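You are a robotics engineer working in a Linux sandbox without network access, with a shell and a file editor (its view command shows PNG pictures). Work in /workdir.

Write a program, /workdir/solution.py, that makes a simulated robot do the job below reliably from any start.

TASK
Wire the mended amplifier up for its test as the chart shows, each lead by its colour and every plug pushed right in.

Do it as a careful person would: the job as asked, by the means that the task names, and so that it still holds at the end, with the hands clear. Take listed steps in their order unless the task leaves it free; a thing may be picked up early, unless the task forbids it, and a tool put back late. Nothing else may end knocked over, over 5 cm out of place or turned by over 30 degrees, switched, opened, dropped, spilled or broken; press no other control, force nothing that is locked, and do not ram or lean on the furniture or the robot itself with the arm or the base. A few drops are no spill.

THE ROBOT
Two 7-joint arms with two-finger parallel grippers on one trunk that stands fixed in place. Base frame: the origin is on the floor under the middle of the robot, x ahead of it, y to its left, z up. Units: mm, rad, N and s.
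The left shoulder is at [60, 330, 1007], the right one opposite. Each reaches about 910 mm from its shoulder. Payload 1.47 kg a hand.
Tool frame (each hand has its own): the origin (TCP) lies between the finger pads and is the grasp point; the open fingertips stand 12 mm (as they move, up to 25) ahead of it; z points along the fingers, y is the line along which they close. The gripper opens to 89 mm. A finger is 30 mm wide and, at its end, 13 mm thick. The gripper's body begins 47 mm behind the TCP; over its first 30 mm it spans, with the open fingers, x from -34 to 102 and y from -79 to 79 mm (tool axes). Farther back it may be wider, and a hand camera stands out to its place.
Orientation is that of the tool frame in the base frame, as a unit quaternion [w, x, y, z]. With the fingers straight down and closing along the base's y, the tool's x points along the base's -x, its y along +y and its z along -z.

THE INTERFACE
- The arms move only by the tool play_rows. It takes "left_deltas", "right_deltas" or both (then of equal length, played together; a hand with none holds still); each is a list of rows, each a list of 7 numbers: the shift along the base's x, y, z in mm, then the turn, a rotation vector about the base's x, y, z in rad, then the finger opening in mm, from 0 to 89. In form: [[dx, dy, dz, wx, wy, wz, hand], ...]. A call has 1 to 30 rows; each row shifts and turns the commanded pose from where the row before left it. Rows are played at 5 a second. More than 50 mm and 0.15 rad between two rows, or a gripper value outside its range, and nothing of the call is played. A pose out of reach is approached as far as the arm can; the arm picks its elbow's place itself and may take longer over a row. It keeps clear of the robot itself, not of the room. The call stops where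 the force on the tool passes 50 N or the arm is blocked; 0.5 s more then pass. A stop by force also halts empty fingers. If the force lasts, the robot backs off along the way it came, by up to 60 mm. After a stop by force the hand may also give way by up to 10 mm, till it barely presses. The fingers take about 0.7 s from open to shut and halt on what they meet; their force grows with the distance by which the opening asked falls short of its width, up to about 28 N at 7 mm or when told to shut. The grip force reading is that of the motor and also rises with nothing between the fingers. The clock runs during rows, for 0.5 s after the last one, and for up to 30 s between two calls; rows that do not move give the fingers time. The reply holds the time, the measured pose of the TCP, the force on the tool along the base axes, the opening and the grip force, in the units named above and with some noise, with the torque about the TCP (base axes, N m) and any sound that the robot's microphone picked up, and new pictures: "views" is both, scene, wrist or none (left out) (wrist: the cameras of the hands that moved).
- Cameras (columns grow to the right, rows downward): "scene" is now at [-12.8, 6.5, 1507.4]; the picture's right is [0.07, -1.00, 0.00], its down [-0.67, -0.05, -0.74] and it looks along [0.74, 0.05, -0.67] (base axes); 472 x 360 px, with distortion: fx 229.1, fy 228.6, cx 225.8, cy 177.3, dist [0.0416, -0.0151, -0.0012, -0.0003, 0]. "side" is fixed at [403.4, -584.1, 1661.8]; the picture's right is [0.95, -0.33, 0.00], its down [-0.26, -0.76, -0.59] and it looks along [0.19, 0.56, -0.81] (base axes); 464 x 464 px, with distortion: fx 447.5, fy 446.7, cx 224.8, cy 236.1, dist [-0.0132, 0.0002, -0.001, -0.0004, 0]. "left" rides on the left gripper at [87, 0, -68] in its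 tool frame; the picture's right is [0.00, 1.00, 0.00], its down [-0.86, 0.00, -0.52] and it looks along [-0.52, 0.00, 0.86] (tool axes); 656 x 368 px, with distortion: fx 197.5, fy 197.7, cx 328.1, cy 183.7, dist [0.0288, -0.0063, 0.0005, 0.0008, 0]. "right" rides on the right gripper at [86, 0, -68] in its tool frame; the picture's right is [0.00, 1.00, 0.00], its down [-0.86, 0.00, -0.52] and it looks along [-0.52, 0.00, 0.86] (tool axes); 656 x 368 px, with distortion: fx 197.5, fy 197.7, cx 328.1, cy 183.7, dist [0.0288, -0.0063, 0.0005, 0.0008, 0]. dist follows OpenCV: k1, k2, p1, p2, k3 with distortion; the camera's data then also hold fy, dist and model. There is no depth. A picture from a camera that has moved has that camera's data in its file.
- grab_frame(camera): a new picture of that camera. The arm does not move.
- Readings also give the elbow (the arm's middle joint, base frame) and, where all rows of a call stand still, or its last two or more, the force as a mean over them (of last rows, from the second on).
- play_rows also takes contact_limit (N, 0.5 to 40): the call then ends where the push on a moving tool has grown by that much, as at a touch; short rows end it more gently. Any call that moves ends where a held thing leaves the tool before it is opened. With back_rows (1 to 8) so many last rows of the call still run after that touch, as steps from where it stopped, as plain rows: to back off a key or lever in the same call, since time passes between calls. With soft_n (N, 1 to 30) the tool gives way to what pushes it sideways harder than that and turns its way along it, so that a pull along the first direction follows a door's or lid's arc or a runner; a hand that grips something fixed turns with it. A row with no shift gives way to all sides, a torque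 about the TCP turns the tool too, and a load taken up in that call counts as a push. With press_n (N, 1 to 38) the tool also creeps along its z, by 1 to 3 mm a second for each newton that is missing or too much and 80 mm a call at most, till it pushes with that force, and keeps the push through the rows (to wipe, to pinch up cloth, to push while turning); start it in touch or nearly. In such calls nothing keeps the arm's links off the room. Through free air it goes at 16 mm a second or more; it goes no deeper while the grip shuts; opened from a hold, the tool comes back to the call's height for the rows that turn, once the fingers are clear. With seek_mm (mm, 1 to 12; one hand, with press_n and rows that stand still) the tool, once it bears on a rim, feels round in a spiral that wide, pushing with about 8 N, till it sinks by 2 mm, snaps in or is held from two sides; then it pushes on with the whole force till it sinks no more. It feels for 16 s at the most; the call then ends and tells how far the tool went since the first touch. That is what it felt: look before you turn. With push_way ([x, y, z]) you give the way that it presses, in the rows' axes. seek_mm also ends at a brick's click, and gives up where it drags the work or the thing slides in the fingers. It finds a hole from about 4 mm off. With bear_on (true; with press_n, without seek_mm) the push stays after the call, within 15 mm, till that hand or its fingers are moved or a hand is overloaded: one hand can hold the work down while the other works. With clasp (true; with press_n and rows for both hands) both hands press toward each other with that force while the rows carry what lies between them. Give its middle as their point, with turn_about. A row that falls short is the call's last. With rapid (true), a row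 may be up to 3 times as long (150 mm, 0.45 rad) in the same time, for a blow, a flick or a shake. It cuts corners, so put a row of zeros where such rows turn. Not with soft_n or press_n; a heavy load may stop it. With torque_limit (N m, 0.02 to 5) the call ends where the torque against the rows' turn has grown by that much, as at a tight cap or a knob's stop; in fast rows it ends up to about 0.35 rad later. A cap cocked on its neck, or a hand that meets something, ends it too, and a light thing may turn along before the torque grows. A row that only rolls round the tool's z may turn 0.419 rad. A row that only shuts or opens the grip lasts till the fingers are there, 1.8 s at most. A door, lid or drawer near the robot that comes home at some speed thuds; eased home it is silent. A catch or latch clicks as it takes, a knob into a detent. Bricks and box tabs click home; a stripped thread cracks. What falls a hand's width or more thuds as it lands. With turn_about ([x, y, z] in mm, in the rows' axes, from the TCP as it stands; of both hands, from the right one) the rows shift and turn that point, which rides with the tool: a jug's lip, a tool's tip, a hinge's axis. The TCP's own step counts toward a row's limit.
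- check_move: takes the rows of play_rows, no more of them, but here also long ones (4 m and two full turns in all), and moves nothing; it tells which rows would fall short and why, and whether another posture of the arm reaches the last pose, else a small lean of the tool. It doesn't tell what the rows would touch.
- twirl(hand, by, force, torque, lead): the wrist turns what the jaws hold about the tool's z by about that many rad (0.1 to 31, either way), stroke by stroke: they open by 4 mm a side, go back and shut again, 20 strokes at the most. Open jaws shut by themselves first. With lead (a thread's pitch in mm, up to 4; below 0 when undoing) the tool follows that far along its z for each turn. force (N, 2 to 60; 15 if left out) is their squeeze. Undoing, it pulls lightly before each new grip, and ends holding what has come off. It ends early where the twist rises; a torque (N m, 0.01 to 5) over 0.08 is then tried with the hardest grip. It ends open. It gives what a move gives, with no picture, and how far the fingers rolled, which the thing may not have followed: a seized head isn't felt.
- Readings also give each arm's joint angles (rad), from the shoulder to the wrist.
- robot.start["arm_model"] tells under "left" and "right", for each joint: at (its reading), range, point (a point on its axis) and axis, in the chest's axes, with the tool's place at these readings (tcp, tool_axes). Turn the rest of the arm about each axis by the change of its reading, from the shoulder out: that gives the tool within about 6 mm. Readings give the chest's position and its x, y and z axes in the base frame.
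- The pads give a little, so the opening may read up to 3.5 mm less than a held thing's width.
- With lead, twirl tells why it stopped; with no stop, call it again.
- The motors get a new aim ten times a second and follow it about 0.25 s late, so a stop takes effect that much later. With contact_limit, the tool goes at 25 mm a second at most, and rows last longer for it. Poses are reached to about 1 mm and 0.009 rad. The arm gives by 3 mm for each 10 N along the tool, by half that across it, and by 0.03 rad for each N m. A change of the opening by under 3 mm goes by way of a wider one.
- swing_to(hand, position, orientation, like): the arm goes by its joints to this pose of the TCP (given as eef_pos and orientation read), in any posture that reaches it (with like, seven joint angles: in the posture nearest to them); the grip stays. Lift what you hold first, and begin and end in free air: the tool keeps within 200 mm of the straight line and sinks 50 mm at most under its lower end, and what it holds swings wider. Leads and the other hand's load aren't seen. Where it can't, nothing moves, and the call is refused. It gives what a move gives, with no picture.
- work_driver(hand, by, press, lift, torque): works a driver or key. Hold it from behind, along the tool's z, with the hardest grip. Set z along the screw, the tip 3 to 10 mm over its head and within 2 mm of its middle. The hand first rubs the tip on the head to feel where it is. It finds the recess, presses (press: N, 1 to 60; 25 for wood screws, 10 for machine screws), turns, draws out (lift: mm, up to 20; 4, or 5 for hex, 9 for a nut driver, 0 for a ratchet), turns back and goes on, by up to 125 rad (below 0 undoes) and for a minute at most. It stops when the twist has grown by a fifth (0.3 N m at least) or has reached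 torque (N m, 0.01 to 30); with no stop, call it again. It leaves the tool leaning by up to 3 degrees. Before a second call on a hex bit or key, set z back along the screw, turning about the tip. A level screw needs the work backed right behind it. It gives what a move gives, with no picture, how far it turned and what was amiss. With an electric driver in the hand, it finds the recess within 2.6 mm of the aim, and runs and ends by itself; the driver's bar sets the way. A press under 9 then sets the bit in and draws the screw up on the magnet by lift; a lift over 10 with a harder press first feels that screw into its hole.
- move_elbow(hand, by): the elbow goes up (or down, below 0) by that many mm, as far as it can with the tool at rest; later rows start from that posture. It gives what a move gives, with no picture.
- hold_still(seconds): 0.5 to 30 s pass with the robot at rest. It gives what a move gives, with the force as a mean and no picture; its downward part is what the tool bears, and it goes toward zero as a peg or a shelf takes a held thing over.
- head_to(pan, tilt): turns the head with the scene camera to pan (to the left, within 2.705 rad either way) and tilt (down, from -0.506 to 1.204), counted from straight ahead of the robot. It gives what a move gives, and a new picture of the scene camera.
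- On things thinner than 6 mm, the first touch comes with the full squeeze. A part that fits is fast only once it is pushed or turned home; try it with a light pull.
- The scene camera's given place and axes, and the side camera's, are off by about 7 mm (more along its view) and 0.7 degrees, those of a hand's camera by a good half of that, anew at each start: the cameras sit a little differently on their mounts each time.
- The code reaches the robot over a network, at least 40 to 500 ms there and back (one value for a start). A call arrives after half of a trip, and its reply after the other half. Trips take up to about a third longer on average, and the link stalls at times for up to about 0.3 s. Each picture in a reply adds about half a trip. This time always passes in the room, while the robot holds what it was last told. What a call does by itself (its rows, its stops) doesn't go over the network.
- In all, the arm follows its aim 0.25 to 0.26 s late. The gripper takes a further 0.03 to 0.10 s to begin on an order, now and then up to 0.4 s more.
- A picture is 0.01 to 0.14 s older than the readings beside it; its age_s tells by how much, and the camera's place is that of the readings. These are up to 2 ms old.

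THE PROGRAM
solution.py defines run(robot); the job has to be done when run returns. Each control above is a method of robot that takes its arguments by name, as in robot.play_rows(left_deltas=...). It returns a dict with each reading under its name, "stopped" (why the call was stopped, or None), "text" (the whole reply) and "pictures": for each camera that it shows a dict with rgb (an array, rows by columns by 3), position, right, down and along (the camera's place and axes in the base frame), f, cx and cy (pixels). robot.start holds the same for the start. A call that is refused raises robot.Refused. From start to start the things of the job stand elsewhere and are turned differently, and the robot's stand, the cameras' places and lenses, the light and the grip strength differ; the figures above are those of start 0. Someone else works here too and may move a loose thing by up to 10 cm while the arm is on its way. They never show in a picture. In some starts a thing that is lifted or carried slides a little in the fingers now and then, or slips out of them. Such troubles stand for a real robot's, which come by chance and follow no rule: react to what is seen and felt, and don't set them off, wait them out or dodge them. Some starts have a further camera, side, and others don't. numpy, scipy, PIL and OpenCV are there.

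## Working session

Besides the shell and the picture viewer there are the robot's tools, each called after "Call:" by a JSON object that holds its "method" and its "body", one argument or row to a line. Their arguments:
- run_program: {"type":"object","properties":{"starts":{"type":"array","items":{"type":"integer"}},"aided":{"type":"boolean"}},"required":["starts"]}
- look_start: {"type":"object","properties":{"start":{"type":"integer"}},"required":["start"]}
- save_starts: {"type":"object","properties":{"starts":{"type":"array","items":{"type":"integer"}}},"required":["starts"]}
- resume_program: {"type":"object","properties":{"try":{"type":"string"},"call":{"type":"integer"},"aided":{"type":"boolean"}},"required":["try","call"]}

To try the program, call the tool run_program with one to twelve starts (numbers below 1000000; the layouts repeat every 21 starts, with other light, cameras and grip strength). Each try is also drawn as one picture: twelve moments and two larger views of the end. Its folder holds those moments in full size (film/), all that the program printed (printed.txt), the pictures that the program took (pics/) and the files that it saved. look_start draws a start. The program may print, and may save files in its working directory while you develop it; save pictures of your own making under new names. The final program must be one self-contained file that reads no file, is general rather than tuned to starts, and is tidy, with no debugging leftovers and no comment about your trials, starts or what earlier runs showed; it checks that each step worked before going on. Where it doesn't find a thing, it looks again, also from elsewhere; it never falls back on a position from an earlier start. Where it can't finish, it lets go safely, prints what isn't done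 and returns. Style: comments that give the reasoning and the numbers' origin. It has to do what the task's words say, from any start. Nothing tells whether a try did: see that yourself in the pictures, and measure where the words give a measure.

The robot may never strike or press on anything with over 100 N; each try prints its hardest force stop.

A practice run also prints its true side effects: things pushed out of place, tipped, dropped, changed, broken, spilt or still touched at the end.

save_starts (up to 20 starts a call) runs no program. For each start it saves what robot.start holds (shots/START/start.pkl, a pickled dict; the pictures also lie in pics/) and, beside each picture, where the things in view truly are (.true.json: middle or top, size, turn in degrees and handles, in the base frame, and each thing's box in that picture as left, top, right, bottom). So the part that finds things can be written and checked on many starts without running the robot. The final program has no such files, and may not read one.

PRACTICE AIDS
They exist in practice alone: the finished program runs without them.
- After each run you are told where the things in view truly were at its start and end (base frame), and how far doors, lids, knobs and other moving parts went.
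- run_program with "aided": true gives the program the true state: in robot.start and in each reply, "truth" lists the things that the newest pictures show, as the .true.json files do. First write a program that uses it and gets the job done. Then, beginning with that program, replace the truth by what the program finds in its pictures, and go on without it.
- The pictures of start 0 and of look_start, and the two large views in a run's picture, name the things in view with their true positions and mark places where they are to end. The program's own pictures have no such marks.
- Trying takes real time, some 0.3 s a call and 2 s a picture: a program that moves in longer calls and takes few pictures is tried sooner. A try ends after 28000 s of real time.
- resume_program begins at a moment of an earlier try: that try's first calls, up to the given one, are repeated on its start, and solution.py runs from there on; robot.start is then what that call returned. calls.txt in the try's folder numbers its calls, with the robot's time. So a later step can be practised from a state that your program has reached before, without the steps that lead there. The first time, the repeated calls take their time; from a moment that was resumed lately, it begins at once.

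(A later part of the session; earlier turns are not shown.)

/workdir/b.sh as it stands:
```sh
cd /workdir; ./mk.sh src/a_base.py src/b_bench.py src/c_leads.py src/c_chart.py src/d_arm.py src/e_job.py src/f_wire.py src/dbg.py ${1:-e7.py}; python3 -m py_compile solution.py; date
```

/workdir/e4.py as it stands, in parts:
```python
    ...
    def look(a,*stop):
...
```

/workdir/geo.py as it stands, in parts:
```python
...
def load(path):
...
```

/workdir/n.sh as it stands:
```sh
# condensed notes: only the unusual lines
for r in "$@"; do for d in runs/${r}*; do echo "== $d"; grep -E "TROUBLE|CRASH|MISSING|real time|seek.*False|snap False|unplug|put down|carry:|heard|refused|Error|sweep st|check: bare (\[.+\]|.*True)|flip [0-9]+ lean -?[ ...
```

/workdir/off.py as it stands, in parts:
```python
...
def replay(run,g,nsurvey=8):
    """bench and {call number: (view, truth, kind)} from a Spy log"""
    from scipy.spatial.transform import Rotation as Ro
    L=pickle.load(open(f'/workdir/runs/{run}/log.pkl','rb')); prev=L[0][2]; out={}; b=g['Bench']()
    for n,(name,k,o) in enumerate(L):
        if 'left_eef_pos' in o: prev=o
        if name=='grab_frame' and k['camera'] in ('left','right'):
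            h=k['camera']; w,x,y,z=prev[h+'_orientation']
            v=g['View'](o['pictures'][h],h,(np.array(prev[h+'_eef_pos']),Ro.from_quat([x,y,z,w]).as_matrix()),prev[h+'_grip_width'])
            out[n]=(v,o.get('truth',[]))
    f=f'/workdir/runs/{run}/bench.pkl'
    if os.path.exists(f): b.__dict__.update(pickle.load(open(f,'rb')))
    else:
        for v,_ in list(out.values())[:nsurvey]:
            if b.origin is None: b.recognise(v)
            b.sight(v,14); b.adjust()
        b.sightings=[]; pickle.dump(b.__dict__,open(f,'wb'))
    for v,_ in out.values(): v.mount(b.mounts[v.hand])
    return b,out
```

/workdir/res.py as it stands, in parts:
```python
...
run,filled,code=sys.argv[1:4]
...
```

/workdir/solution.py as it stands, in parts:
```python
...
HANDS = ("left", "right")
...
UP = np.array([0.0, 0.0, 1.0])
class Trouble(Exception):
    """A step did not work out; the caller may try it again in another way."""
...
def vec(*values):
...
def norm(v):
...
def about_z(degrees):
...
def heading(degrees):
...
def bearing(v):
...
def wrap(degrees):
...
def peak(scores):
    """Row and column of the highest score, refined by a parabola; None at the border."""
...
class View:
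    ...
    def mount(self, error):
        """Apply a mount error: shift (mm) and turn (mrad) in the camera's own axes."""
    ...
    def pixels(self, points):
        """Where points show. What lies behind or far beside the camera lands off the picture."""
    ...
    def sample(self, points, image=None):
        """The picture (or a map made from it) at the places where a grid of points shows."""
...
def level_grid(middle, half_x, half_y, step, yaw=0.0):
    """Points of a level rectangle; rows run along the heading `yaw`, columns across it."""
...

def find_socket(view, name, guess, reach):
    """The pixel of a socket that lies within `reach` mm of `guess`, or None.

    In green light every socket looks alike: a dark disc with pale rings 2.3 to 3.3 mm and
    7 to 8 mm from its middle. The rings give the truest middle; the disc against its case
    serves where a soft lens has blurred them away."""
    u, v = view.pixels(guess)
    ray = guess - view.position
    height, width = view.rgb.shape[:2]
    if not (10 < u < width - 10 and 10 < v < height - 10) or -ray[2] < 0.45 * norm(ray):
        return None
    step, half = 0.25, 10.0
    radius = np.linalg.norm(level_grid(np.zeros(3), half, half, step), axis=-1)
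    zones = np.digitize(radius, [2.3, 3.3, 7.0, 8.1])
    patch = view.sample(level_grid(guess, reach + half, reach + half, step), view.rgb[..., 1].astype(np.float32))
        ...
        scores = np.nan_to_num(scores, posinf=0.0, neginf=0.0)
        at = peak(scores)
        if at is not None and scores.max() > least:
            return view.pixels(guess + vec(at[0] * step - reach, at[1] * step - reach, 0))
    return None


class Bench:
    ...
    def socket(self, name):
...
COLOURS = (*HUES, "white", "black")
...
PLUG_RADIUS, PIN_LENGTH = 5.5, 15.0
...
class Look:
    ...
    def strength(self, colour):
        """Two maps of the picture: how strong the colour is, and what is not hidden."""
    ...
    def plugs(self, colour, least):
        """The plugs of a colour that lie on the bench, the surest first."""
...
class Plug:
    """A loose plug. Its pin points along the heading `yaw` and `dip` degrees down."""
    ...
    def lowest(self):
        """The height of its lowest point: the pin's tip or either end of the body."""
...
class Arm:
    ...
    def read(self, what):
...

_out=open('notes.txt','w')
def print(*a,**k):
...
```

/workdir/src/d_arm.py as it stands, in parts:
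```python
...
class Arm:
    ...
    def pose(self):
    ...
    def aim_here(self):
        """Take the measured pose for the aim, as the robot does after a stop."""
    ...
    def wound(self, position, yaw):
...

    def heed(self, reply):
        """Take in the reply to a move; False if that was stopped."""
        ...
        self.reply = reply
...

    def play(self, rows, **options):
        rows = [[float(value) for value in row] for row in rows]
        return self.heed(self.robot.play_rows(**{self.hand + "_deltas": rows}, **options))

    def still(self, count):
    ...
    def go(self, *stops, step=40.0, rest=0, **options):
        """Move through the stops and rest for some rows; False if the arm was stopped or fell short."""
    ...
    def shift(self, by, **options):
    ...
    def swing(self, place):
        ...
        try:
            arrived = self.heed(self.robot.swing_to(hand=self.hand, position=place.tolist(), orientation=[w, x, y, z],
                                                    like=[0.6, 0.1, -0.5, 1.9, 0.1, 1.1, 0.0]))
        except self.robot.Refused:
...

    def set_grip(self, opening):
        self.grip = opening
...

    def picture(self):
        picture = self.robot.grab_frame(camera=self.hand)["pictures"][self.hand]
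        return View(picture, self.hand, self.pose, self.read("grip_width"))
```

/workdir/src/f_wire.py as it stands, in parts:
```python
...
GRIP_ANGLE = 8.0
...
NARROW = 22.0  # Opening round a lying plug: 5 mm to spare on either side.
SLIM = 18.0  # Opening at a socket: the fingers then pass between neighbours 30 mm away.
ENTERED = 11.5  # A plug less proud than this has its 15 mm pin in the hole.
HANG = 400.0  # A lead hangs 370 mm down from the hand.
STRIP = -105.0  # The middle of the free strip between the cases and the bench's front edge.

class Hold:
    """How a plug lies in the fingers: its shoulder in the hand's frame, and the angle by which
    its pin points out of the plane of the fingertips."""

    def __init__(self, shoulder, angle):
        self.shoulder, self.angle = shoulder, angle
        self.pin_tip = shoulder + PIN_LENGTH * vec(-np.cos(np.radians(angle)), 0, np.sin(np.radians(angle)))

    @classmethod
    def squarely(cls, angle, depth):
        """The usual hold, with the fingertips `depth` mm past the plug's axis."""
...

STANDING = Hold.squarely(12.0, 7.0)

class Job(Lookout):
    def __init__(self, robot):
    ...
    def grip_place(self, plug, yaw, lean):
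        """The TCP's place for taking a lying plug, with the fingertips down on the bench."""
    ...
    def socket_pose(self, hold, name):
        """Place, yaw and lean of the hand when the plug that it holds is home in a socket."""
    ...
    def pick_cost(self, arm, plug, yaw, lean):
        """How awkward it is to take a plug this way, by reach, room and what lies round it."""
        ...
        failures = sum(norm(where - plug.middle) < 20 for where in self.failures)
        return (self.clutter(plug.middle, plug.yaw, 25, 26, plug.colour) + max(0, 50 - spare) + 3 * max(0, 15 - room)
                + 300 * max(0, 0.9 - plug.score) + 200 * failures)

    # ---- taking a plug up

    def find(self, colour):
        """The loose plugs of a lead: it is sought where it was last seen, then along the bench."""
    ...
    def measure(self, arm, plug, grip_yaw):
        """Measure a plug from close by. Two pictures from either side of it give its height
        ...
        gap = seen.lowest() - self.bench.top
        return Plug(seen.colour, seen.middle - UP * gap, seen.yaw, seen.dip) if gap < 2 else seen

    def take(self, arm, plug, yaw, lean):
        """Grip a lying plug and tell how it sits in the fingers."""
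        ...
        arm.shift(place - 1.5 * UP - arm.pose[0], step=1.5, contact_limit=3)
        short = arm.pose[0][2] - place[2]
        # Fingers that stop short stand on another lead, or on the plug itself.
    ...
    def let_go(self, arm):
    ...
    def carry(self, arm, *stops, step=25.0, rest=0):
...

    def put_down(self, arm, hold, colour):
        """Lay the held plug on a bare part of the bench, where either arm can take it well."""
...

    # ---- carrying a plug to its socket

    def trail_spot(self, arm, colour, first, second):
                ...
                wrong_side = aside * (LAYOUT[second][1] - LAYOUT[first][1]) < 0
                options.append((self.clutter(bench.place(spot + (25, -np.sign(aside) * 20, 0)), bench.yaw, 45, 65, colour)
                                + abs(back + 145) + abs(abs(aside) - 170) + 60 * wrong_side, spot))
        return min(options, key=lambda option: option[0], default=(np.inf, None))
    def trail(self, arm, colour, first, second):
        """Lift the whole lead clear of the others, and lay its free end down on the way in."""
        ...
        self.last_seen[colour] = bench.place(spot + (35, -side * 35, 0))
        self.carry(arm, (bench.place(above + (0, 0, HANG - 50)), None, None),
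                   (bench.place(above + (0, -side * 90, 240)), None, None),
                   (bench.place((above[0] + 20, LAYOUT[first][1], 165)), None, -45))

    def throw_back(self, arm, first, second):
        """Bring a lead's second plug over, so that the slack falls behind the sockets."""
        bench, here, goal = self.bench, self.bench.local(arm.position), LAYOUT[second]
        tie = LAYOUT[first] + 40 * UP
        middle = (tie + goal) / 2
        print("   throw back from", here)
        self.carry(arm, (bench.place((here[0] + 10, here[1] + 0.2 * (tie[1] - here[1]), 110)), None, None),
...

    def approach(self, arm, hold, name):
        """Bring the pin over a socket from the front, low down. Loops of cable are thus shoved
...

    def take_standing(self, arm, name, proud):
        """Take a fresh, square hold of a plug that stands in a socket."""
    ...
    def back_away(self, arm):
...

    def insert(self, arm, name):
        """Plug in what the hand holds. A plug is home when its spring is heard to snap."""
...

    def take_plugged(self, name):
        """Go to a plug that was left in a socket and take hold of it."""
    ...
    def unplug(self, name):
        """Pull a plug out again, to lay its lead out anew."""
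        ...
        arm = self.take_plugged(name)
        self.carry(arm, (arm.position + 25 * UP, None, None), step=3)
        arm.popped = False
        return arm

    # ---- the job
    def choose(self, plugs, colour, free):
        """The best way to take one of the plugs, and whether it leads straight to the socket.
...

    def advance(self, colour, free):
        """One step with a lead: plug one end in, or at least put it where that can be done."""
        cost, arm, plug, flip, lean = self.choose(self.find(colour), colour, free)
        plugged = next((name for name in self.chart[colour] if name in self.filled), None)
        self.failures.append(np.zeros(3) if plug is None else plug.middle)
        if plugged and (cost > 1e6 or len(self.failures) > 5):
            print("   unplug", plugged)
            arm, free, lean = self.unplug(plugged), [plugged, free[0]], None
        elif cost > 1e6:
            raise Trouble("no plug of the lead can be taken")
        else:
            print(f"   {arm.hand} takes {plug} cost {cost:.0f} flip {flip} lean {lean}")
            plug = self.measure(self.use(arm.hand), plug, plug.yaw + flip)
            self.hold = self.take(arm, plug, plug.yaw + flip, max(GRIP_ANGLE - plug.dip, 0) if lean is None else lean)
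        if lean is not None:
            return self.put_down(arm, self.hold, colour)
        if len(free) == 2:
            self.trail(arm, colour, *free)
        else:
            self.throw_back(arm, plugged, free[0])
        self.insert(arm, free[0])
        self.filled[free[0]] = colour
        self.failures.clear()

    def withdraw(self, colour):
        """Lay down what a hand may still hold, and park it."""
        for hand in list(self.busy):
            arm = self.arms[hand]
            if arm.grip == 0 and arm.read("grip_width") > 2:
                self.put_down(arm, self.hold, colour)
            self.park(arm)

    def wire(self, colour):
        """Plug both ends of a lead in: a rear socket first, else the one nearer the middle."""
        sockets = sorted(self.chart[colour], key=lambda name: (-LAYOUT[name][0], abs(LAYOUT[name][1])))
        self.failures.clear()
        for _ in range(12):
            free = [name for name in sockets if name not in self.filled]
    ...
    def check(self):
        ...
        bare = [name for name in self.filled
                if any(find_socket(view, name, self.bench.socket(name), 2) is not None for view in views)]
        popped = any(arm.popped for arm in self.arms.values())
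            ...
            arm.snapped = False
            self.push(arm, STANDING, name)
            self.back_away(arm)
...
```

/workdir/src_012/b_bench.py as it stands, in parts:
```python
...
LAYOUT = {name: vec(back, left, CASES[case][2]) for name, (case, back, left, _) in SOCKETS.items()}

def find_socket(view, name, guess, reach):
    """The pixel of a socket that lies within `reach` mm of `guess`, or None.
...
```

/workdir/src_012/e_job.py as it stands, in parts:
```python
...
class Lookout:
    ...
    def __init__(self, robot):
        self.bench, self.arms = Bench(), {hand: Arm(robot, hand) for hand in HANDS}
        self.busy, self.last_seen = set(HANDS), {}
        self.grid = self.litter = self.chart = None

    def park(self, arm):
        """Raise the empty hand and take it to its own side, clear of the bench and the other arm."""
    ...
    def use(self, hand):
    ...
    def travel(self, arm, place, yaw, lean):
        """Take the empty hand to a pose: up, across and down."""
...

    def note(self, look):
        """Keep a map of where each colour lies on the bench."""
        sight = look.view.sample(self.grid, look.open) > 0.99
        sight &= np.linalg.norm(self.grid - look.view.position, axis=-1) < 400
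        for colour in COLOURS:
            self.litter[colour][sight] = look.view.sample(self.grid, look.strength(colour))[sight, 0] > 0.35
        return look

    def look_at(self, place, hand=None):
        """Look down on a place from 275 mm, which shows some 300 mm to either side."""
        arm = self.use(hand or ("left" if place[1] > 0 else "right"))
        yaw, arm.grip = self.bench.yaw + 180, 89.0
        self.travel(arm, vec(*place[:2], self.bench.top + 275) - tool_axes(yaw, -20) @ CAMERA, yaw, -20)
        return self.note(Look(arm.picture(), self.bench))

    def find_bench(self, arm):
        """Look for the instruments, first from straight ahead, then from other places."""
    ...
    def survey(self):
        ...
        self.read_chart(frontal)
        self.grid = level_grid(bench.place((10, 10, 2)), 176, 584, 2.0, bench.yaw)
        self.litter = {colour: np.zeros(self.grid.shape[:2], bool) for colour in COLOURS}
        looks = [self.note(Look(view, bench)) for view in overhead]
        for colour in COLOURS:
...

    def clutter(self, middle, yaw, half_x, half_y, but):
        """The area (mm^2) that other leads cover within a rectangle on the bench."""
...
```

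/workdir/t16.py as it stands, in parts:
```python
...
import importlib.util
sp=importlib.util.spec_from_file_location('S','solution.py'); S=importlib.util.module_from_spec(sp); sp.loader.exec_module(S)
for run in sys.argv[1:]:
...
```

```bash
cd /workdir; cat > t18.py <<'E'
from off import *
import importlib.util
src=open('solution.py').read().replace("        at = peak(scores)\n        if at is not None and scores.max() > least:","        at = peak(scores); SC.append(round(float(scores.max()),2))\n        if False:").replace("_out=open('notes.txt','w')","SC=[]; _out=sys.stdout")
S={'sys':sys}; exec(src,S); import builtins
for run,ns in (('013_start3',(469,473)),('013_start4',(498,502)),('013_start6',(621,625)),('013_start1',(410,414))):
    L=pickle.load(open(f'runs/{run}/log.pkl','rb')); b=S['Bench'](); b.__dict__.update(pickle.load(open(f'runs/{run}/bench.pkl','rb')))
    for n in ns:
        while L[n][0]!='grab_frame': n+=1
        h=L[n][1]['camera']; v=S['View'](L[n][2]['pictures'][h],h,None,89).mount(b.mounts[h]); out=[]
        for k in S['SOCKETS']:
            S['SC'].clear(); S['find_socket'](v,k,b.socket(k),2)
            if S['SC'] and (S['SC'][0]>0.55 or S['SC'][1]>0.75): out.append((k,*S['SC']))
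        print(run,n,out)
E
python3 t18.py; grep -E "^#(4[0-9]|5[0-5]) " runs/013_start3/notes.txt | cut -c1-150
```

```text
013_start3 469 [('generator COM', 0.54, 0.76), ('meter A', 0.52, 0.78)]
013_start3 473 [('supply 0 V', 0.54, 0.86), ('amplifier SPK-', 0.45, 0.83)]
013_start4 498 [('supply 0 V', 0.47, 0.9)]
013_start4 502 [('generator COM', 0.57, 0.75)]
013_start6 621 [('generator COM', 0.93, 0.9), ('amplifier COM', 0.95, 0.62), ('meter A', 0.51, 0.78)]
013_start6 625 [('supply 0 V', 0.53, 0.77), ('amplifier COM', 0.94, 0.56), ('amplifier SPK-', 0.53, 0.8), ('speaker -', 0.54, 0.76)]
013_start1 412 [('supply 0 V', 0.52, 0.78), ('amplifier SPK-', 0.52, 0.79)]
013_start1 416 [('amplifier COM', 0.51, 0.88), ('meter A', 0.45, 0.83)]
#41    push: snap True w 11.6 [-6.3  2.9 12.4] -0.5* [-7.8  4.  17.8] -0.7* [-3.6  2.9 18.2] -0.5*
#49 red look [-115.  -30.] [(621,-79,747.4 y-49 d0 s0.97)]
#49    unplug amplifier V+
#55        ['heard: pop']
#55    trail at [-150.  -65.    0.]
```

```bash
cd /workdir; cat > ed.py <<'E'
s=None; p=None
def load(f):
    global s,p; p='src/'+f; s=open(p).read()
def save(): open(p,'w').write(s)
def rep(a,b,cnt=1):
    global s
    assert s.count(a)>=1,a
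    s=s.replace(a,b,cnt)
def between(a,b,new):
    global s
    i=s.index(a); j=s.index(b,i) if b else len(s); s=s[:i]+new+s[j:]
E
python3 - <<'E'
from ed import *
load('b_bench.py')
rep('def find_socket(view, name, guess, reach):','def find_socket(view, name, guess, reach, rings_only=False):')
rep('''        if at is not None and scores.max() > least:
            return view.pixels(guess + vec(at[0] * step - reach, at[1] * step - reach, 0))
''','''        if at is not None and scores.max() > least:
            return view.pixels(guess + vec(at[0] * step - reach, at[1] * step - reach, 0))
        if rings_only:
            break
''')
save()
load('e_job.py')
between('    def clutter(',None,'''    def clutter(self, colours, middle, yaw, half_x, half_y):
        """The area (mm^2) that these leads cover within a rectangle on the bench."""
        area = 0.0
        for colour in colours:
            local = (self.litter[colour] - middle) @ about_z(yaw)
            area += 4.0 * np.sum((np.abs(local[:, 0]) < half_x) & (np.abs(local[:, 1]) < half_y))
        return area
''')
between('    def note(','    def look_at(','''    def note(self, look):
        """Keep the points of a 2 mm grid on the bench that each colour covers."""
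        grid = level_grid(self.bench.place((10, 10, 2)), 176, 584, 2.0, self.bench.yaw)

        def in_sight(points):
            near = np.linalg.norm(points - look.view.position, axis=-1) < 400
            return near & (look.view.sample(points, look.open) > 0.99)

        sight = in_sight(grid)
        for colour, old in self.litter.items():
            covered = sight & (look.view.sample(grid, look.strength(colour))[..., 0] > 0.35)
            kept = old[~in_sight(old[None])[0]] if len(old) else old
            self.litter[colour] = np.concatenate([kept, grid[covered]])
        return look

''')
rep('''        self.grid = level_grid(bench.place((10, 10, 2)), 176, 584, 2.0, bench.yaw)
        self.litter = {colour: np.zeros(self.grid.shape[:2], bool) for colour in COLOURS}
''','')
rep('''        self.busy, self.last_seen = set(HANDS), {}
        self.grid = self.litter = self.chart = None
''','''        self.busy, self.last_seen, self.chart = set(HANDS), {}, None
        self.litter = {colour: np.empty((0, 3)) for colour in COLOURS}
''')
save()
load('d_arm.py')
between('    def heed(','    def play(','''    def listen(self, reply):
        heard = "".join(line for line in reply["text"].splitlines() if line.startswith("heard"))
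        self.snapped |= "snap" in heard
        self.popped |= "pop" in heard
        return reply

''')
rep('''        return self.heed(self.robot.play_rows(**{self.hand + "_deltas": rows}, **options))
''','''        self.reply = self.listen(self.robot.play_rows(**{self.hand + "_deltas": rows}, **options))
        return not self.reply["stopped"]
''')
between('''        try:
            arrived =''','    def set_grip','''        try:
            self.reply = self.listen(self.robot.swing_to(
                hand=self.hand, position=place.tolist(), orientation=[w, x, y, z],
                like=[0.6, 0.1, -0.5, 1.9, 0.1, 1.1, 0.0]))
        except self.robot.Refused:
            return False
        self.aim_here()
        return not self.reply["stopped"]

''')
rep('picture = self.robot.grab_frame(camera=self.hand)["pictures"]','picture = self.listen(self.robot.grab_frame(camera=self.hand))["pictures"]')
save()

load('f_wire.py')
rep('ENTERED = 11.5  # A plug less proud than this has its 15 mm pin in the hole.\n','''ENTERED = 12.0  # A plug less proud than this has its 15 mm pin in the hole.
HOME = 1.5  # One that stands on a cable, 3.6 mm thick, stays prouder than this.
''')
between('''class Hold:''','''    @classmethod''','''class Hold:
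    """How a plug lies in the fingers: its shoulder in the hand's frame, and the angle by which
    its pin points out of the plane of the fingertips."""

    def __init__(self, shoulder, angle):
        self.shoulder, self.angle = shoulder, angle
        self.axis = vec(-np.cos(np.radians(angle)), 0, np.sin(np.radians(angle)))

''')
rep('''class Job(Lookout):''','''def others(colour):
    return [other for other in COLOURS if other != colour]


class Job(Lookout):''')
between('''        return (self.clutter(plug.middle, plug.yaw, 25''','''    # ---- taking a plug up''','''        under_fingers = sum(self.clutter(COLOURS, plug.middle + aside * heading(plug.yaw + 90), plug.yaw, 24, 7)
                            for aside in (19, -19))
        return (under_fingers + self.clutter(others(plug.colour), plug.middle, plug.yaw, 24, 12) + max(0, 50 - spare)
                + 3 * max(0, 15 - room) + 300 * max(0, 0.9 - plug.score) + 200 * failures)

''')
rep('''        return Plug(seen.colour, seen.middle - UP * gap, seen.yaw, seen.dip) if gap < 2 else seen
''','''        if gap < 2:  # It lies on the bench; a dip within the fit's error of 3 degrees is none.
            seen = Plug(seen.colour, seen.middle, seen.yaw, seen.dip * (abs(seen.dip) > 3.5))
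            seen = Plug(seen.colour, seen.middle - UP * (seen.lowest() - self.bench.top), seen.yaw, seen.dip)
        return seen
''')
between('''    def take(self''','''        short = arm.pose''','''    def reach_down(self, arm, place, yaw, lean):
        """Set the fingertips on the bench; slowly at the end, for a plug may lie under one."""
        if not arm.go((place + 45 * UP, yaw, lean), (place + 13 * UP, None, None), step=20, rest=2):
            raise Trouble("the hand did not get down to the bench")
        arm.shift(place - 1.5 * UP - arm.pose[0], step=1.8, contact_limit=3)

    def take(self, arm, plug, yaw, lean):
        """Grip a lying plug and tell how it sits in the fingers."""
        place = self.grip_place(plug, yaw, lean)
        self.reach_down(arm, place, yaw, lean)
''')
between('''    def put_down(''','''    # ---- carrying''','''    def put_down(self, arm, colour):
        """Lay the held plug on a bare part of the bench, where the arm can take it well."""
        bench, angle = self.bench, self.hold.angle
        tether = [bench.socket(name) for name in self.filled if self.filled[name] == colour]
        anchor = tether[0] if tether else arm.position
        flipped = abs(angle) > 90
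        lean = wrap(angle + 180) if flipped else angle
        z = max(arm.position[2], bench.top + (130 if tether or arm.lean < -45 else 90))
        options = []
        for back, left in itertools.product((-130, -110, -80, -40, 10), range(-480, 481, 30)):
            middle = bench.place((back, left, PLUG_RADIUS))
            if 90 < norm(middle - anchor) < 230:
                # The cable trails behind, and turns the plug to point away from where it came.
                plug = Plug(colour, middle, bearing(middle - anchor))
                plug.score, yaw = 1.0, plug.yaw + 180 * flipped
                over = vec(*self.grip_place(plug, yaw, lean)[:2], z)
                spare = min(arm.spare(over, *way) for way in
                            np.linspace((arm.yaw, arm.lean), (arm.wound(over, yaw), lean), 6))
                options.append((self.pick_cost(arm, plug, plug.yaw, GRIP_ANGLE) + self.pick_cost(arm, plug, yaw, lean)
                                + norm(middle - arm.position) / 5 + 5 * max(0, 30 - spare), plug, over, yaw))
        cost, plug, over, yaw = min(options, key=lambda option: option[0], default=(np.inf,) * 4)
        print("   put down", cost, plug)
        if cost < np.inf:
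            arm.go((vec(*arm.position[:2], z), None, None), (over, None, None), step=25)
            arm.go((over, yaw, lean))
        arm.go((vec(*arm.position[:2], bench.top + 45), None, max(arm.lean, -30)), step=20)
        arm.go((vec(*arm.position[:2], bench.top + 20), None, None), step=3, contact_limit=3)
        self.last_seen[colour] = arm.position
        self.let_go(arm)

    def tug(self, colour):
        """Pull a loose lead into the open by a straight piece of its cable, where neither plug
        can be taken: they may lie too close together, on a case or over the bench's edge."""
        options, points = [], self.litter[colour]
        for point in points[self.bench.local(points)[:, 0] > -155][::12]:
            near = points[np.linalg.norm(points - point, axis=1) < 16]
            spreads, ways = np.linalg.eigh(np.cov(near.T)) if len(near) > 20 else ((0, 1, 1), None)
            if spreads[1] < 0.05 * spreads[2]:
                for arm, flip, lean in itertools.product(self.arms.values(), (0, 180), (0, -15)):
                    piece = Plug(colour, near.mean(0), bearing(ways[:, 2]) + flip)
                    piece.score = 1.0
                    options.append((self.pick_cost(arm, piece, piece.yaw, lean) - 4 * lean, arm, piece, lean))
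        cost, arm, piece, lean = min(options, key=lambda option: option[0], default=(np.inf,) * 4)
        print("   tug", cost, piece)
        if cost == np.inf:
            raise Trouble("no part of it can be taken")
        self.failures = [piece.middle]
        place, arm.grip = self.grip_place(piece, piece.yaw, lean), NARROW
        self.travel(self.use(arm.hand), place + 90 * UP, piece.yaw, lean)
        self.reach_down(arm, place, piece.yaw, lean)
        arm.set_grip(0.0)
        self.hold, self.litter[colour] = Hold.squarely(lean, 2.0), np.empty((0, 3))
        self.put_down(arm, colour)

''')
rep('''options.append((self.clutter(bench.place(spot + (25, -np.sign(aside) * 20, 0)), bench.yaw, 45, 65, colour)
                                + abs(back''','''landing = bench.place(spot + (25, -np.sign(aside) * 20, 0))
                options.append((self.clutter(others(colour), landing, bench.yaw, 45, 65)
                                + abs(back''')
between('''        self.carry(arm, (bench.place(above + (0, 0, HANG - 50))''','''    def throw_back''','''        self.carry(arm, (bench.place(above + (0, 0, HANG - 50)), None, None),
                   (bench.place(above + (0, -side * 90, 240)), None, None))
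        # Going well past the socket draws the cable out. That swings its bow round to the side,
        # and keeps it from being pushed ahead of the plug and onto the socket.
        self.carry(arm, (bench.place((-160, LAYOUT[first][1] - side * 20, 150)), None, self.hold.angle - 90))
        self.carry(arm, (bench.place((-150, spot[1] - side * 220, 125)), None, None))
        if not arm.go((bench.place((-150, spot[1] - side * 260, 125)), None, None), step=15):
            print("   short of the overshoot", bench.local(arm.position))

''')
between('''    def approach(''','''    def take_standing(''','''    def tip(self, arm, name):
        """Where the tip of the held pin is, counted from a socket's mouth."""
        position, axes = arm.pose
        return position + axes @ (self.hold.shoulder + PIN_LENGTH * self.hold.axis) - self.bench.socket(name)

    def over(self, name, back, left, height):
        """The pose of the hand that puts the pin's tip so far from a socket's mouth."""
        seat, yaw, lean = self.socket_pose(self.hold, name)
        return seat + about_z(self.bench.yaw) @ (back, left, PIN_LENGTH + height), yaw, lean

    def approach(self, arm, name):
        """Bring the pin to a socket from the front, low down. Loops of cable are thus shoved
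        back; from above they would be pressed onto the socket."""
        before = -50 - LAYOUT[name][0]
        self.carry(arm, self.over(name, before, 0, 45), self.over(name, before, 0, 8))
        self.carry(arm, self.over(name, -12, 0, 8), step=10)

    def gauge(self, arm, name):
        """Touch the case with the pin, to learn just how far the plug sticks out of the fingers."""
        if arm.go(self.over(name, -12, 0, -10), step=1.3, contact_limit=3):
            raise Trouble("the pin did not meet the case")
        error = self.tip(arm, name)[2]
        print(f"   gauge {error:.1f} F {np.array(arm.read('force'))}")
        self.hold = Hold(self.hold.shoulder + error * self.hold.axis, self.hold.angle)

    def plough(self, arm, name, side):
        """Push cables that lie on a socket off it with the pin's tip: backward, and with a side
        given also that way, in front of the neighbouring plugs."""
        strokes = [(-18, -12 * side, 7), (-18, -12 * side, 1.5), (-18, 35 * side, 1.5), (-12, 0, 1.5)] * abs(side)
        if strokes and not arm.go(self.over(name, -12, 0, 7), *(self.over(name, *stroke) for stroke in strokes),
                                  step=5, contact_limit=8):
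            print("   sweep stopped", self.tip(arm, name), arm.read("force"))
            self.carry(arm, (arm.position + 5 * UP, None, None), self.over(name, -12, 0, 7), step=5)
        if not arm.go(self.over(name, -12, 0, 1.5), self.over(name, 22 if side else 13, 0, 1.5), step=5, contact_limit=8):
            print("   plough stopped", self.tip(arm, name), arm.read("force"))
        self.carry(arm, self.over(name, 0, 0, 3), step=6, rest=2)

    def enter(self, arm, name):
        """Put the pin into a socket; if it meets the rim, feel round for the hole."""
        off = self.tip(arm, name)
        arm.shift(-off * (1, 1, 0), rest=1)
        arm.shift((-10 - off[2]) * UP, step=1.5, contact_limit=5)
        print(f"   entry: off {off} left {self.tip(arm, name)[2] + 15:.1f} F {np.array(arm.read('force'))}")
        if self.tip(arm, name)[2] + PIN_LENGTH > ENTERED:
            arm.play(arm.still(2), press_n=12, seek_mm=6, push_way=[0, 0, -1])
            arm.aim_here()
            print("   seek:", self.tip(arm, name) + 15 * UP, arm.snapped)
        return self.tip(arm, name)[2] + PIN_LENGTH <= ENTERED

    def push(self, arm, name):
        """Push the plug down; returns how far it then stands proud. Its spring takes up to 15 N;
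        beyond 20 N it slides in the fingers. Under load the arm gives askew, which would jam
        the pin, so each step also yields to what pushes the hand sideways."""
        step = -UP * np.clip(self.tip(arm, name)[2] + PIN_LENGTH + 7, 7, 12)
        trace = []
        for _ in range(6):
            if not arm.shift(step, step=3.0, rest=2):
                break
            force = np.array(arm.read("force"))
            trace.append(f"{force} {self.tip(arm, name)[2] + 15:.1f}{'*' * arm.snapped}")
            wanted = 16.0 if arm.snapped else 20.0
            if force[2] > wanted - 2.5 and norm(force[:2]) < 0.5 * force[2]:
                break
            step = np.clip(vec(0.2, 0.15, 0.7) * (force - wanted * UP), -7, 4)  # The arm's give, mm per N.
        arm.go((arm.pose[0], None, None), rest=2)
        proud = self.tip(arm, name)[2] + PIN_LENGTH
        print(f"   push: snap {arm.snapped} proud {proud:.1f} F {arm.read('force')[2]} w {arm.read('grip_width')}", *trace)
        return proud

''')
between('''    def insert(''','''    def take_plugged(''','''    def insert(self, arm, name, other_end):
        """Plug in what the hand holds. A plug is home when its spring is heard to snap and its
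        shoulder is down on the case. What stops it short is a cable under the shoulder."""
        self.approach(arm, name)
        toward = 1 if self.bench.local(other_end)[1] > LAYOUT[name][1] else -1
        for side in (0, toward, -toward, toward):
            self.gauge(arm, name)
            self.plough(arm, name, side)
            arm.snapped = False
            entered = self.enter(arm, name)
            if entered:
                proud = self.push(arm, name)
                if arm.snapped and proud < HOME:
                    return self.back_away(arm)
                # It may also have slid or turned in the fingers. Let go, the socket holds it upright.
                self.take_standing(arm, name, max(proud, 2.0))
            self.pull_out(arm, name)
            if not entered and side:
                break
        raise Trouble("the plug did not go in")

    def pull_out(self, arm, name):
        popped = arm.popped
        self.carry(arm, (arm.position + (12 - self.tip(arm, name)[2]) * UP, None, None), step=3)
        arm.popped = popped
        self.carry(arm, self.over(name, -12, 0, 10), step=6)

''')
rep('''        self.carry(arm, (arm.position + 25 * UP, None, None), step=3)
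        arm.popped = False
        return arm
''','''        self.pull_out(arm, name)
        return arm
''')
between('''    def advance(''','''    def wire(''','''    def advance(self, colour, free):
        """One step with a lead: plug one end in, or at least put it where that can be done."""
        cost, arm, plug, flip, lean = self.choose(self.find(colour), colour, free)
        plugged = next((name for name in self.chart[colour] if name in self.filled), None)
        if cost < 1e6 and len(self.failures) < 4:
            print(f"   {arm.hand} takes {plug} cost {cost:.0f} flip {flip} lean {lean}")
            self.failures.append(plug.middle)
            plug = self.measure(self.use(arm.hand), plug, plug.yaw + flip)
            self.hold = self.take(arm, plug, plug.yaw + flip, max(GRIP_ANGLE - plug.dip, 0) if lean is None else lean)
        elif plugged:
            print("   unplug", plugged)
            self.failures.clear()
            arm, free, lean = self.unplug(plugged), [plugged, free[0]], None
        else:
            return self.tug(colour)
        self.litter[colour] = np.empty((0, 3))
        if lean is not None:
            return self.put_down(arm, colour)
        if len(free) == 2:
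            self.trail(arm, colour, *free)
            self.insert(arm, free[0], self.last_seen[colour])
        else:
            self.throw_back(arm, plugged, free[0])
            self.insert(arm, free[0], self.bench.socket(plugged))
        self.filled[free[0]] = colour
        self.failures.clear()
        self.look_at(self.bench.socket(free[0]) - (30, 0, 0), arm.hand); print("   AFTER", free[0])  # DEBUG

    def withdraw(self, colour):
        """Lay down what a hand may still hold, and park it."""
        for hand in list(self.busy):
            arm = self.arms[hand]
            if arm.grip == 0 and arm.read("grip_width") > 2:
                self.put_down(arm, colour)
            self.park(arm)

''')
rep('for _ in range(12):','for _ in range(14):')
rep('self.bench.socket(name), 2) is not None','self.bench.socket(name), 2, rings_only=True) is not None')
rep('self.push(arm, STANDING, name)','self.push(arm, name)')
save()
E
sed -i 's/    job.grid = level_grid.*$//' res.py; sed -i 's/sweep st|/sweep st|plough st|tug|short of|snap True proud ([1-9]|-[2-9])|/' n.sh; bash b.sh; python3 -m pyflakes solution.py 2>/dev/null | head
```

```text
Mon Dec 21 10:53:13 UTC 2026
```

Call:
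{"method": "run_program", "body": {
  "starts": [3,4,6,7],
  "aided": true
}}

```text
start 3: the program ran to its end; ended at 2473 s after 1306 calls; force stops 0; side effects: rig red lead a on the floor; picture: runs/014_start3/film.png
truly, at the start (base frame, mm): red test lead middle [600.0, -21.0, 745.0]; red plug middle [598.0, 91.0, 748.0], turned -143.0 degrees; red plug middle [556.0, 60.0, 748.0], turned -143.0 degrees; black test lead middle [747.0, -320.0, 745.0]; black plug middle [638.0, -334.0, 748.0], turned -72.0 degrees; black plug middle [655.0, -382.0, 748.0], turned -66.0 degrees; yellow test lead middle [508.0, -171.0, 743.0]; yellow plug middle [587.0, -94.0, 748.0], turned 148.0 degrees; yellow plug middle [543.0, -66.0, 748.0], turned 148.0 degrees; green test lead middle [759.0, 396.0, 745.0]; green plug middle [648.0, 403.0, 748.0], turned -80.0 degrees; green plug middle [657.0, 352.0, 748.0], turned -80.0 degrees; blue test lead middle [523.0, 289.0, 744.0]; blue plug middle [525.0, 179.0, 748.0], turned 14.0 degrees; blue plug middle [575.0, 192.0, 748.0], turned 14.0 degrees; white test lead middle [702.0, 491.0, 745.0]
truly, at the end (base frame, mm): red test lead middle [247.0, -26.0, 38.0]; red plug middle [392.0, -6.0, 6.0], turned -129.0 degrees; red plug middle [183.0, -55.0, 50.0], turned -78.0 degrees; black test lead middle [683.0, 116.0, 820.0]; black plug middle [670.0, 165.0, 804.0], turned 88.0 degrees; black plug middle [715.0, 75.0, 790.0], turned -90.0 degrees; yellow test lead middle [662.0, 185.0, 817.0]; yellow plug middle [670.0, 295.0, 796.0], turned 135.0 degrees; yellow plug middle [670.0, 105.0, 790.0], turned -91.0 degrees; green test lead middle [702.0, 152.0, 829.0]; green plug middle [670.0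, 75.0, 790.0], turned -90.0 degrees; green plug middle [670.0, 265.0, 796.0], turned -60.0 degrees; blue test lead middle [735.0, -28.0, 811.0]; blue plug middle [670.0, -35.0, 786.0], turned 113.0 degrees; blue plug middle [715.0, 15.0, 790.0], turned -90.0 degrees; white test lead middle [680.0, -86.0, 826.0]

start 4: the program ran to its end; ended at 1081 s after 528 calls; force stops 0; side effects: none; picture: runs/014_start4/film.png
truly, at the start (base frame, mm): red test lead middle [530.0, 77.0, 745.0]; red plug middle [583.0, 173.0, 748.0], turned 165.0 degrees; red plug middle [533.0, 187.0, 748.0], turned 165.0 degrees; black test lead middle [747.0, -345.0, 745.0]; black plug middle [658.0, -280.0, 748.0], turned -113.0 degrees; black plug middle [638.0, -328.0, 748.0], turned -113.0 degrees; yellow test lead middle [550.0, 4.0, 745.0]; yellow plug middle [581.0, 110.0, 748.0], turned 177.0 degrees; yellow plug middle [529.0, 112.0, 748.0], turned 177.0 degrees; green test lead middle [805.0, 443.0, 745.0]; green plug middle [695.0, 457.0, 748.0], turned -83.0 degrees; green plug middle [701.0, 405.0, 748.0], turned -83.0 degrees; blue test lead middle [559.0, 397.0, 745.0]; blue plug middle [529.0, 291.0, 748.0], turned -3.0 degrees; blue plug middle [580.0, 288.0, 748.0], turned -3.0 degrees; white test lead middle [776.0, 641.0, 745.0]
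truly, at the end (base frame, mm): red test lead middle [700.0, 157.0, 819.0]; red plug middle [715.0, 155.0, 790.0], turned -90.0 degrees; red plug middle [670.0, 245.0, 804.0], turned -91.0 degrees; black test lead middle [692.0, 138.0, 813.0]; black plug middle [670.0, 215.0, 804.0], turned 86.0 degrees; black plug middle [715.0, 125.0, 790.0], turned -89.0 degrees; yellow test lead middle [693.0, 241.0, 861.0]; yellow plug middle [670.0, 155.0, 790.0], turned -89.0 degrees; yellow plug middle [670.0, 345.0, 796.0], turned -86.0 degrees; green test lead middle [709.0, 202.0, 852.0]; green plug middle [670.0, 125.0, 790.0], turned -90.0 degrees; green plug middle [670.0, 315.0, 796.0], turned -180.0 degrees; blue test lead middle [733.0, 34.0, 820.0]; blue plug middle [715.0, 65.0, 791.0], turned -88.0 degrees; blue plug middle [670.0, 15.0, 786.0], turned -4.0 degrees; white test lead middle [675.0, -60.0, 824.0]

start 6: the program ran to its end; ended at 979 s after 505 calls; force stops 0; side effects: none; picture: runs/014_start6/film.png
truly, at the start (base frame, mm): red test lead middle [596.0, -59.0, 745.0]; red plug middle [614.0, 50.0, 748.0], turned -176.0 degrees; red plug middle [562.0, 47.0, 748.0], turned -176.0 degrees; black test lead middle [786.0, -475.0, 745.0]; black plug middle [693.0, -416.0, 748.0], turned -109.0 degrees; black plug middle [676.0, -466.0, 748.0], turned -109.0 degrees; yellow test lead middle [585.0, -269.0, 745.0]; yellow plug middle [619.0, -164.0, 748.0], turned 176.0 degrees; yellow plug middle [568.0, -160.0, 748.0], turned 176.0 degrees; green test lead middle [852.0, 396.0, 745.0]; green plug middle [746.0, 365.0, 748.0], turned -60.0 degrees; green plug middle [772.0, 320.0, 748.0], turned -60.0 degrees;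 blue test lead middle [534.0, 285.0, 745.0]; blue plug middle [537.0, 175.0, 748.0], turned 15.0 degrees; blue plug middle [587.0, 188.0, 748.0], turned 15.0 degrees; white test lead middle [676.0, 392.0, 745.0]
truly, at the end (base frame, mm): red test lead middle [748.0, 110.0, 836.0]; red plug middle [670.0, 145.0, 804.0], turned -94.0 degrees; red plug middle [715.0, 55.0, 790.0], turned -90.0 degrees; black test lead middle [705.0, 59.0, 824.0]; black plug middle [670.0, 115.0, 804.0], turned 90.0 degrees; black plug middle [715.0, 25.0, 790.0], turned -91.0 degrees; yellow test lead middle [668.0, 137.0, 819.0]; yellow plug middle [670.0, 245.0, 796.0], turned 134.0 degrees; yellow plug middle [670.0, 55.0, 790.0], turned -90.0 degrees; green test lead middle [674.0, 113.0, 827.0]; green plug middle [670.0, 215.0, 796.0], turned 137.0 degrees; green plug middle [670.0, 25.0, 790.0], turned -90.0 degrees; blue test lead middle [742.0, -57.0, 814.0]; blue plug middle [715.0, -35.0, 790.0], turned -90.0 degrees; blue plug middle [670.0, -85.0, 786.0], turned -19.0 degrees; white test lead middle [671.0, -177.0, 816.0]

start 7: the program ran to its end; ended at 1157 s after 546 calls; force stops 0; side effects: none; picture: runs/014_start7/film.png
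truly, at the start (base frame, mm): red test lead middle [545.0, -105.0, 745.0]; red plug middle [586.0, -3.0, 748.0], turned 172.0 degrees; red plug middle [535.0, 5.0, 748.0], turned 172.0 degrees; black test lead middle [668.0, -360.0, 745.0]; black plug middle [567.0, -314.0, 748.0], turned -102.0 degrees; black plug middle [557.0, -365.0, 748.0], turned -101.0 degrees; yellow test lead middle [574.0, -234.0, 745.0]; yellow plug middle [583.0, -124.0, 748.0], turned -171.0 degrees; yellow plug middle [532.0, -132.0, 748.0], turned -171.0 degrees; green test lead middle [747.0, 318.0, 745.0]; green plug middle [647.0, 364.0, 748.0], turned -101.0 degrees; green plug middle [636.0, 313.0, 748.0], turned -101.0 degrees; blue test lead middle [526.0, 230.0, 744.0]; blue plug middle [564.0, 127.0, 748.0], turned 34.0 degrees; blue plug middle [607.0, 155.0, 748.0], turned 34.0 degrees; white test lead middle [661.0, 371.0, 745.0]
truly, at the end (base frame, mm): red test lead middle [749.0, 116.0, 842.0]; red plug middle [670.0, 145.0, 804.0], turned -87.0 degrees; red plug middle [715.0, 55.0, 790.0], turned -90.0 degrees; black test lead middle [699.0, 48.0, 820.0]; black plug middle [670.0, 115.0, 804.0], turned 86.0 degrees; black plug middle [715.0, 25.0, 790.0], turned -88.0 degrees; yellow test lead middle [669.0, 134.0, 819.0]; yellow plug middle [670.0, 245.0, 796.0], turned 136.0 degrees; yellow plug middle [670.0, 55.0, 790.0], turned -91.0 degrees; green test lead middle [674.0, 93.0, 844.0]; green plug middle [670.0, 25.0, 790.0], turned -89.0 degrees; green plug middle [670.0, 215.0, 796.0], turned -10.0 degrees; blue test lead middle [742.0, -55.0, 816.0]; blue plug middle [715.0, -35.0, 790.0], turned -90.0 degrees; blue plug middle [670.0, -85.0, 786.0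], turned 21.0 degrees; white test lead middle [716.0, -153.0, 847.0]
```

```bash
cd /workdir; bash n.sh 014; python3 seat.py $(ls runs | grep 014); grep -h "push: snap True" runs/014*/notes.txt | awk '{printf "%s ", $6}'; echo; grep -h "gauge" runs/014*/notes.txt | awk '{printf "%s ", $3}'
```

```text
== runs/014_start3
#57 unplug amplifier V+
#63 ['heard: pop']
#78 seek: [ 9. -0.9 4.1] False
#80 push: snap False proud 1.7 F 0.5 w 11.6
#86 TROUBLE red lead: the pin did not meet the case
#86 put down 23.323765497865832 (590,119,747.5 y171 d0 s1.00)
#104 carry: stopped in row 24 (left hand): the arm was blocked; the commanded pose is now the measured one 11.7
#104 TROUBLE red lead: the plug was not carried to its place
#104 put down inf inf
#120 ['heard: thud, thud']
#120 carry: stopped in row 17 (left hand): the held thing left the tool; the commanded pose is now the measured one 0.1
#120 TROUBLE red lead: the plug was not carried to its place
#139 tug inf inf
#139 TROUBLE red lead: no part of it can be taken
#159 tug inf inf
#159 TROUBLE red lead: no part of it can be taken
#179 tug inf inf
#179 TROUBLE red lead: no part of it can be taken
#199 tug inf inf
#199 TROUBLE red lead: no part of it can be taken
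#219 tug inf inf
#219 TROUBLE red lead: no part of it can be taken
#239 tug inf inf
#239 TROUBLE red lead: no part of it can be taken
#259 tug inf inf
#259 TROUBLE red lead: no part of it can be taken
#279 tug inf inf
#279 TROUBLE red lead: no part of it can be taken
#299 tug inf inf
#299 TROUBLE red lead: no part of it can be taken
#319 tug inf inf
#319 TROUBLE red lead: no part of it can be taken
#472 push: snap False proud 1.7 F 1.5 w 11.6 [-7.5 2.6 14.6] 2.4 [-7.3 3.1 18.6] 1.6
#486 push: snap False proud 1.7 F 3.5 w 11.3 [-8.2 4.1 16.4] 1.8 [-5.4 3.5 19.4] 1.6
#585 seek: [-1.9 1.7 4. ] False
#681 seek: [-0.3 1.2 4. ] False
#709 seek: [-3. 1.7 2.2] False
#746 tug inf inf
#746 TROUBLE red lead: no part of it can be taken
#766 tug inf inf
#766 TROUBLE red lead: no part of it can be taken
#786 tug inf inf
#786 TROUBLE red lead: no part of it can be taken
#806 tug inf inf
#806 TROUBLE red lead: no part of it can be taken
#826 tug inf inf
#826 TROUBLE red lead: no part of it can be taken
#846 tug inf inf
#846 TROUBLE red lead: no part of it can be taken
#866 tug inf inf
#866 TROUBLE red lead: no part of it can be taken
#886 tug inf inf
#886 TROUBLE red lead: no part of it can be taken
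#906 tug inf inf
#906 TROUBLE red lead: no part of it can be taken
#926 tug inf inf
#926 TROUBLE red lead: no part of it can be taken
#946 tug inf inf
#946 TROUBLE red lead: no part of it can be taken
#966 tug inf inf
#966 TROUBLE red lead: no part of it can be taken
#986 tug inf inf
#986 TROUBLE red lead: no part of it can be taken
#1006 tug inf inf
#1006 TROUBLE red lead: no part of it can be taken
#1034 tug inf inf
#1034 TROUBLE red lead: no part of it can be taken
#1054 tug inf inf
#1054 TROUBLE red lead: no part of it can be taken
#1074 tug inf inf
#1074 TROUBLE red lead: no part of it can be taken
#1094 tug inf inf
#1094 TROUBLE red lead: no part of it can be taken
#1114 tug inf inf
#1114 TROUBLE red lead: no part of it can be taken
#1134 tug inf inf
#1134 TROUBLE red lead: no part of it can be taken
#1154 tug inf inf
#1154 TROUBLE red lead: no part of it can be taken
#1174 tug inf inf
#1174 TROUBLE red lead: no part of it can be taken
#1194 tug inf inf
#1194 TROUBLE red lead: no part of it can be taken
#1214 tug inf inf
#1214 TROUBLE red lead: no part of it can be taken
#1234 tug inf inf
#1234 TROUBLE red lead: no part of it can be taken
#1254 tug inf inf
#1254 TROUBLE red lead: no part of it can be taken
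#1274 tug inf inf
#1274 TROUBLE red lead: no part of it can be taken
#1294 tug inf inf
#1294 TROUBLE red lead: no part of it can be taken
#1306 MISSING ['supply +12 V', 'amplifier V+']
#1306 real time 4584
== runs/014_start4
#45 seek: [-0.3 -0.4 3.3] False
#58 left takes (590,223,747.6 y124 d0 s0.97) cost 426 flip 0 lean -24
#65 put down 7.24362206847475 (561,230,747.6 y154 d0 s1.00)
#91 seek: [-1.6 -0.7 6.1] False
#94 push: snap False proud 5.2 F 2.5 w 11.7 [-4.7 -0.8 15.7] 5.7 [-5.8 -1.5 19.8] 5.0
#138 seek: [ 0.2 -0.3 2. ] False
#141 push: snap True proud 1.0 F -0.7 w 11.4 [-2.1 -0.3 2.8] 1.0*
#303 right takes (737,-248,747.6 y-170 d0 s0.97) cost 416 flip 0 lean -12
#310 put down 21.827029687101593 (681,-340,747.6 y-122 d0 s1.00)
#341 seek: [-0. -0.3 4.4] False
#441 left takes (681,607,747.6 y-146 d0 s0.95) cost 412 flip 0 lean -12
#448 put down 18.986825958957468 (631,530,747.6 y-124 d0 s1.00)
#508 seek: [-0.3 -0.3 4.1] False
#528 MISSING []
#528 real time 1537
== runs/014_start6
#270 left takes (779,324,747.5 y-150 d0 s0.97) cost 432 flip 0 lean -12
#277 put down 33.921140341541005 (679,459,747.5 y127 d0 s1.00)
#428 seek: [-3.3 0.6 3.1] False
#459 push: snap False proud 2.3 F 1.7 w 12.0 [-0.3 0.4 13. ] 2.8 [-1.9 0.4 18.4] 2.1
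#474 push: snap False proud 2.2 F 1.3 w 12.0 [-5.2 1.1 9.9] 4.3 [-4.7 2.2 15.1] 2.5 [-3.1 0.8 17.6] 1.7
#505 MISSING []
#505 real time 1389
== runs/014_start7
#282 TROUBLE green lead: the fingers did not close on one plug
#294 TROUBLE green lead: the fingers did not close on one plug
#306 TROUBLE green lead: the fingers did not close on one plug
#318 TROUBLE green lead: the fingers did not close on one plug
#322 tug 82.05710576124602 (797,333,744.3 y162 d0 s1.00)
#326 put down 30.123616659370356 (680,430,747.8 y140 d0 s1.00)
#361 push: snap False proud 2.1 F 2.5 w 11.5 [-5.2 0.3 9.6] 4.6 [-6.5 1.9 15.9] 2.4 [-4.6 1.9 19. ] 2.1
#495 seek: [-0.6 -0.2 4.3] False
#525 seek: [-0.8 -0.3 2.5] False
#546 MISSING []
#546 real time 1575
014_start3 red 6.0/90,50.0/90 bla 804.0/0,790.0/0 yel 796.0/1,790.0/0 gre 790.0/0,796.0/1 blu 786.0/0,790.0/0
014_start4 red 790.0/0,804.0/1 bla 804.0/1,790.0/0 yel 790.0/1,796.0/0 gre 790.0/0,796.0/1 blu 791.0/1,786.0/1
014_start6 red 804.0/1,790.0/0 bla 804.0/0,790.0/0 yel 796.0/0,790.0/0 gre 796.0/0,790.0/0 blu 790.0/0,786.0/0
014_start7 red 804.0/1,790.0/0 bla 804.0/0,790.0/0 yel 796.0/0,790.0/1 gre 790.0/1,796.0/1 blu 790.0/0,786.0/0
0.2 0.0 0.1 0.3 -0.1 -0.0 -0.2 -0.3 -0.5 -0.1 0.1 -0.1 -0.3 -0.2 0.1 1.0 0.0 -0.0 0.0 0.2 0.0 -0.2 -0.2 -1.9 0.1 0.2 -0.3 -0.0 0.1 0.5 -0.2 0.1 -0.1 0.0 0.2 0.1 -0.3 -0.2 -0.2 -1.3 -0.2 -0.2 0.1 -0.0 0.1 -0.1 -0.2 0.0 -0.1 0.1 0.2 0.1 0.2 0.0 0.2 
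0.8 6.4 -0.3 2.3 0.5 1.1 -0.4 1.6 0.1 0.8 1.3 0.6 0.9 0.6 -0.5 1.2 -1.4 -0.2 0.7 1.4 0.2 -0.6 0.6 -1.4 -0.5 2.8 1.2 3.0 0.2 1.4 1.3 0.1 1.9 -0.3 0.6 -0.4 0.2 0.4 0.5 -0.4 -0.2 0.8 -0.6 0.4 -0.2 1.3 1.7 -1.9 2.5 -0.6 0.5 0.5 -0.7 -1.1 -0.6 1.3 0.3 -0.1 0.7 3.5 -1.4 2.3 
```

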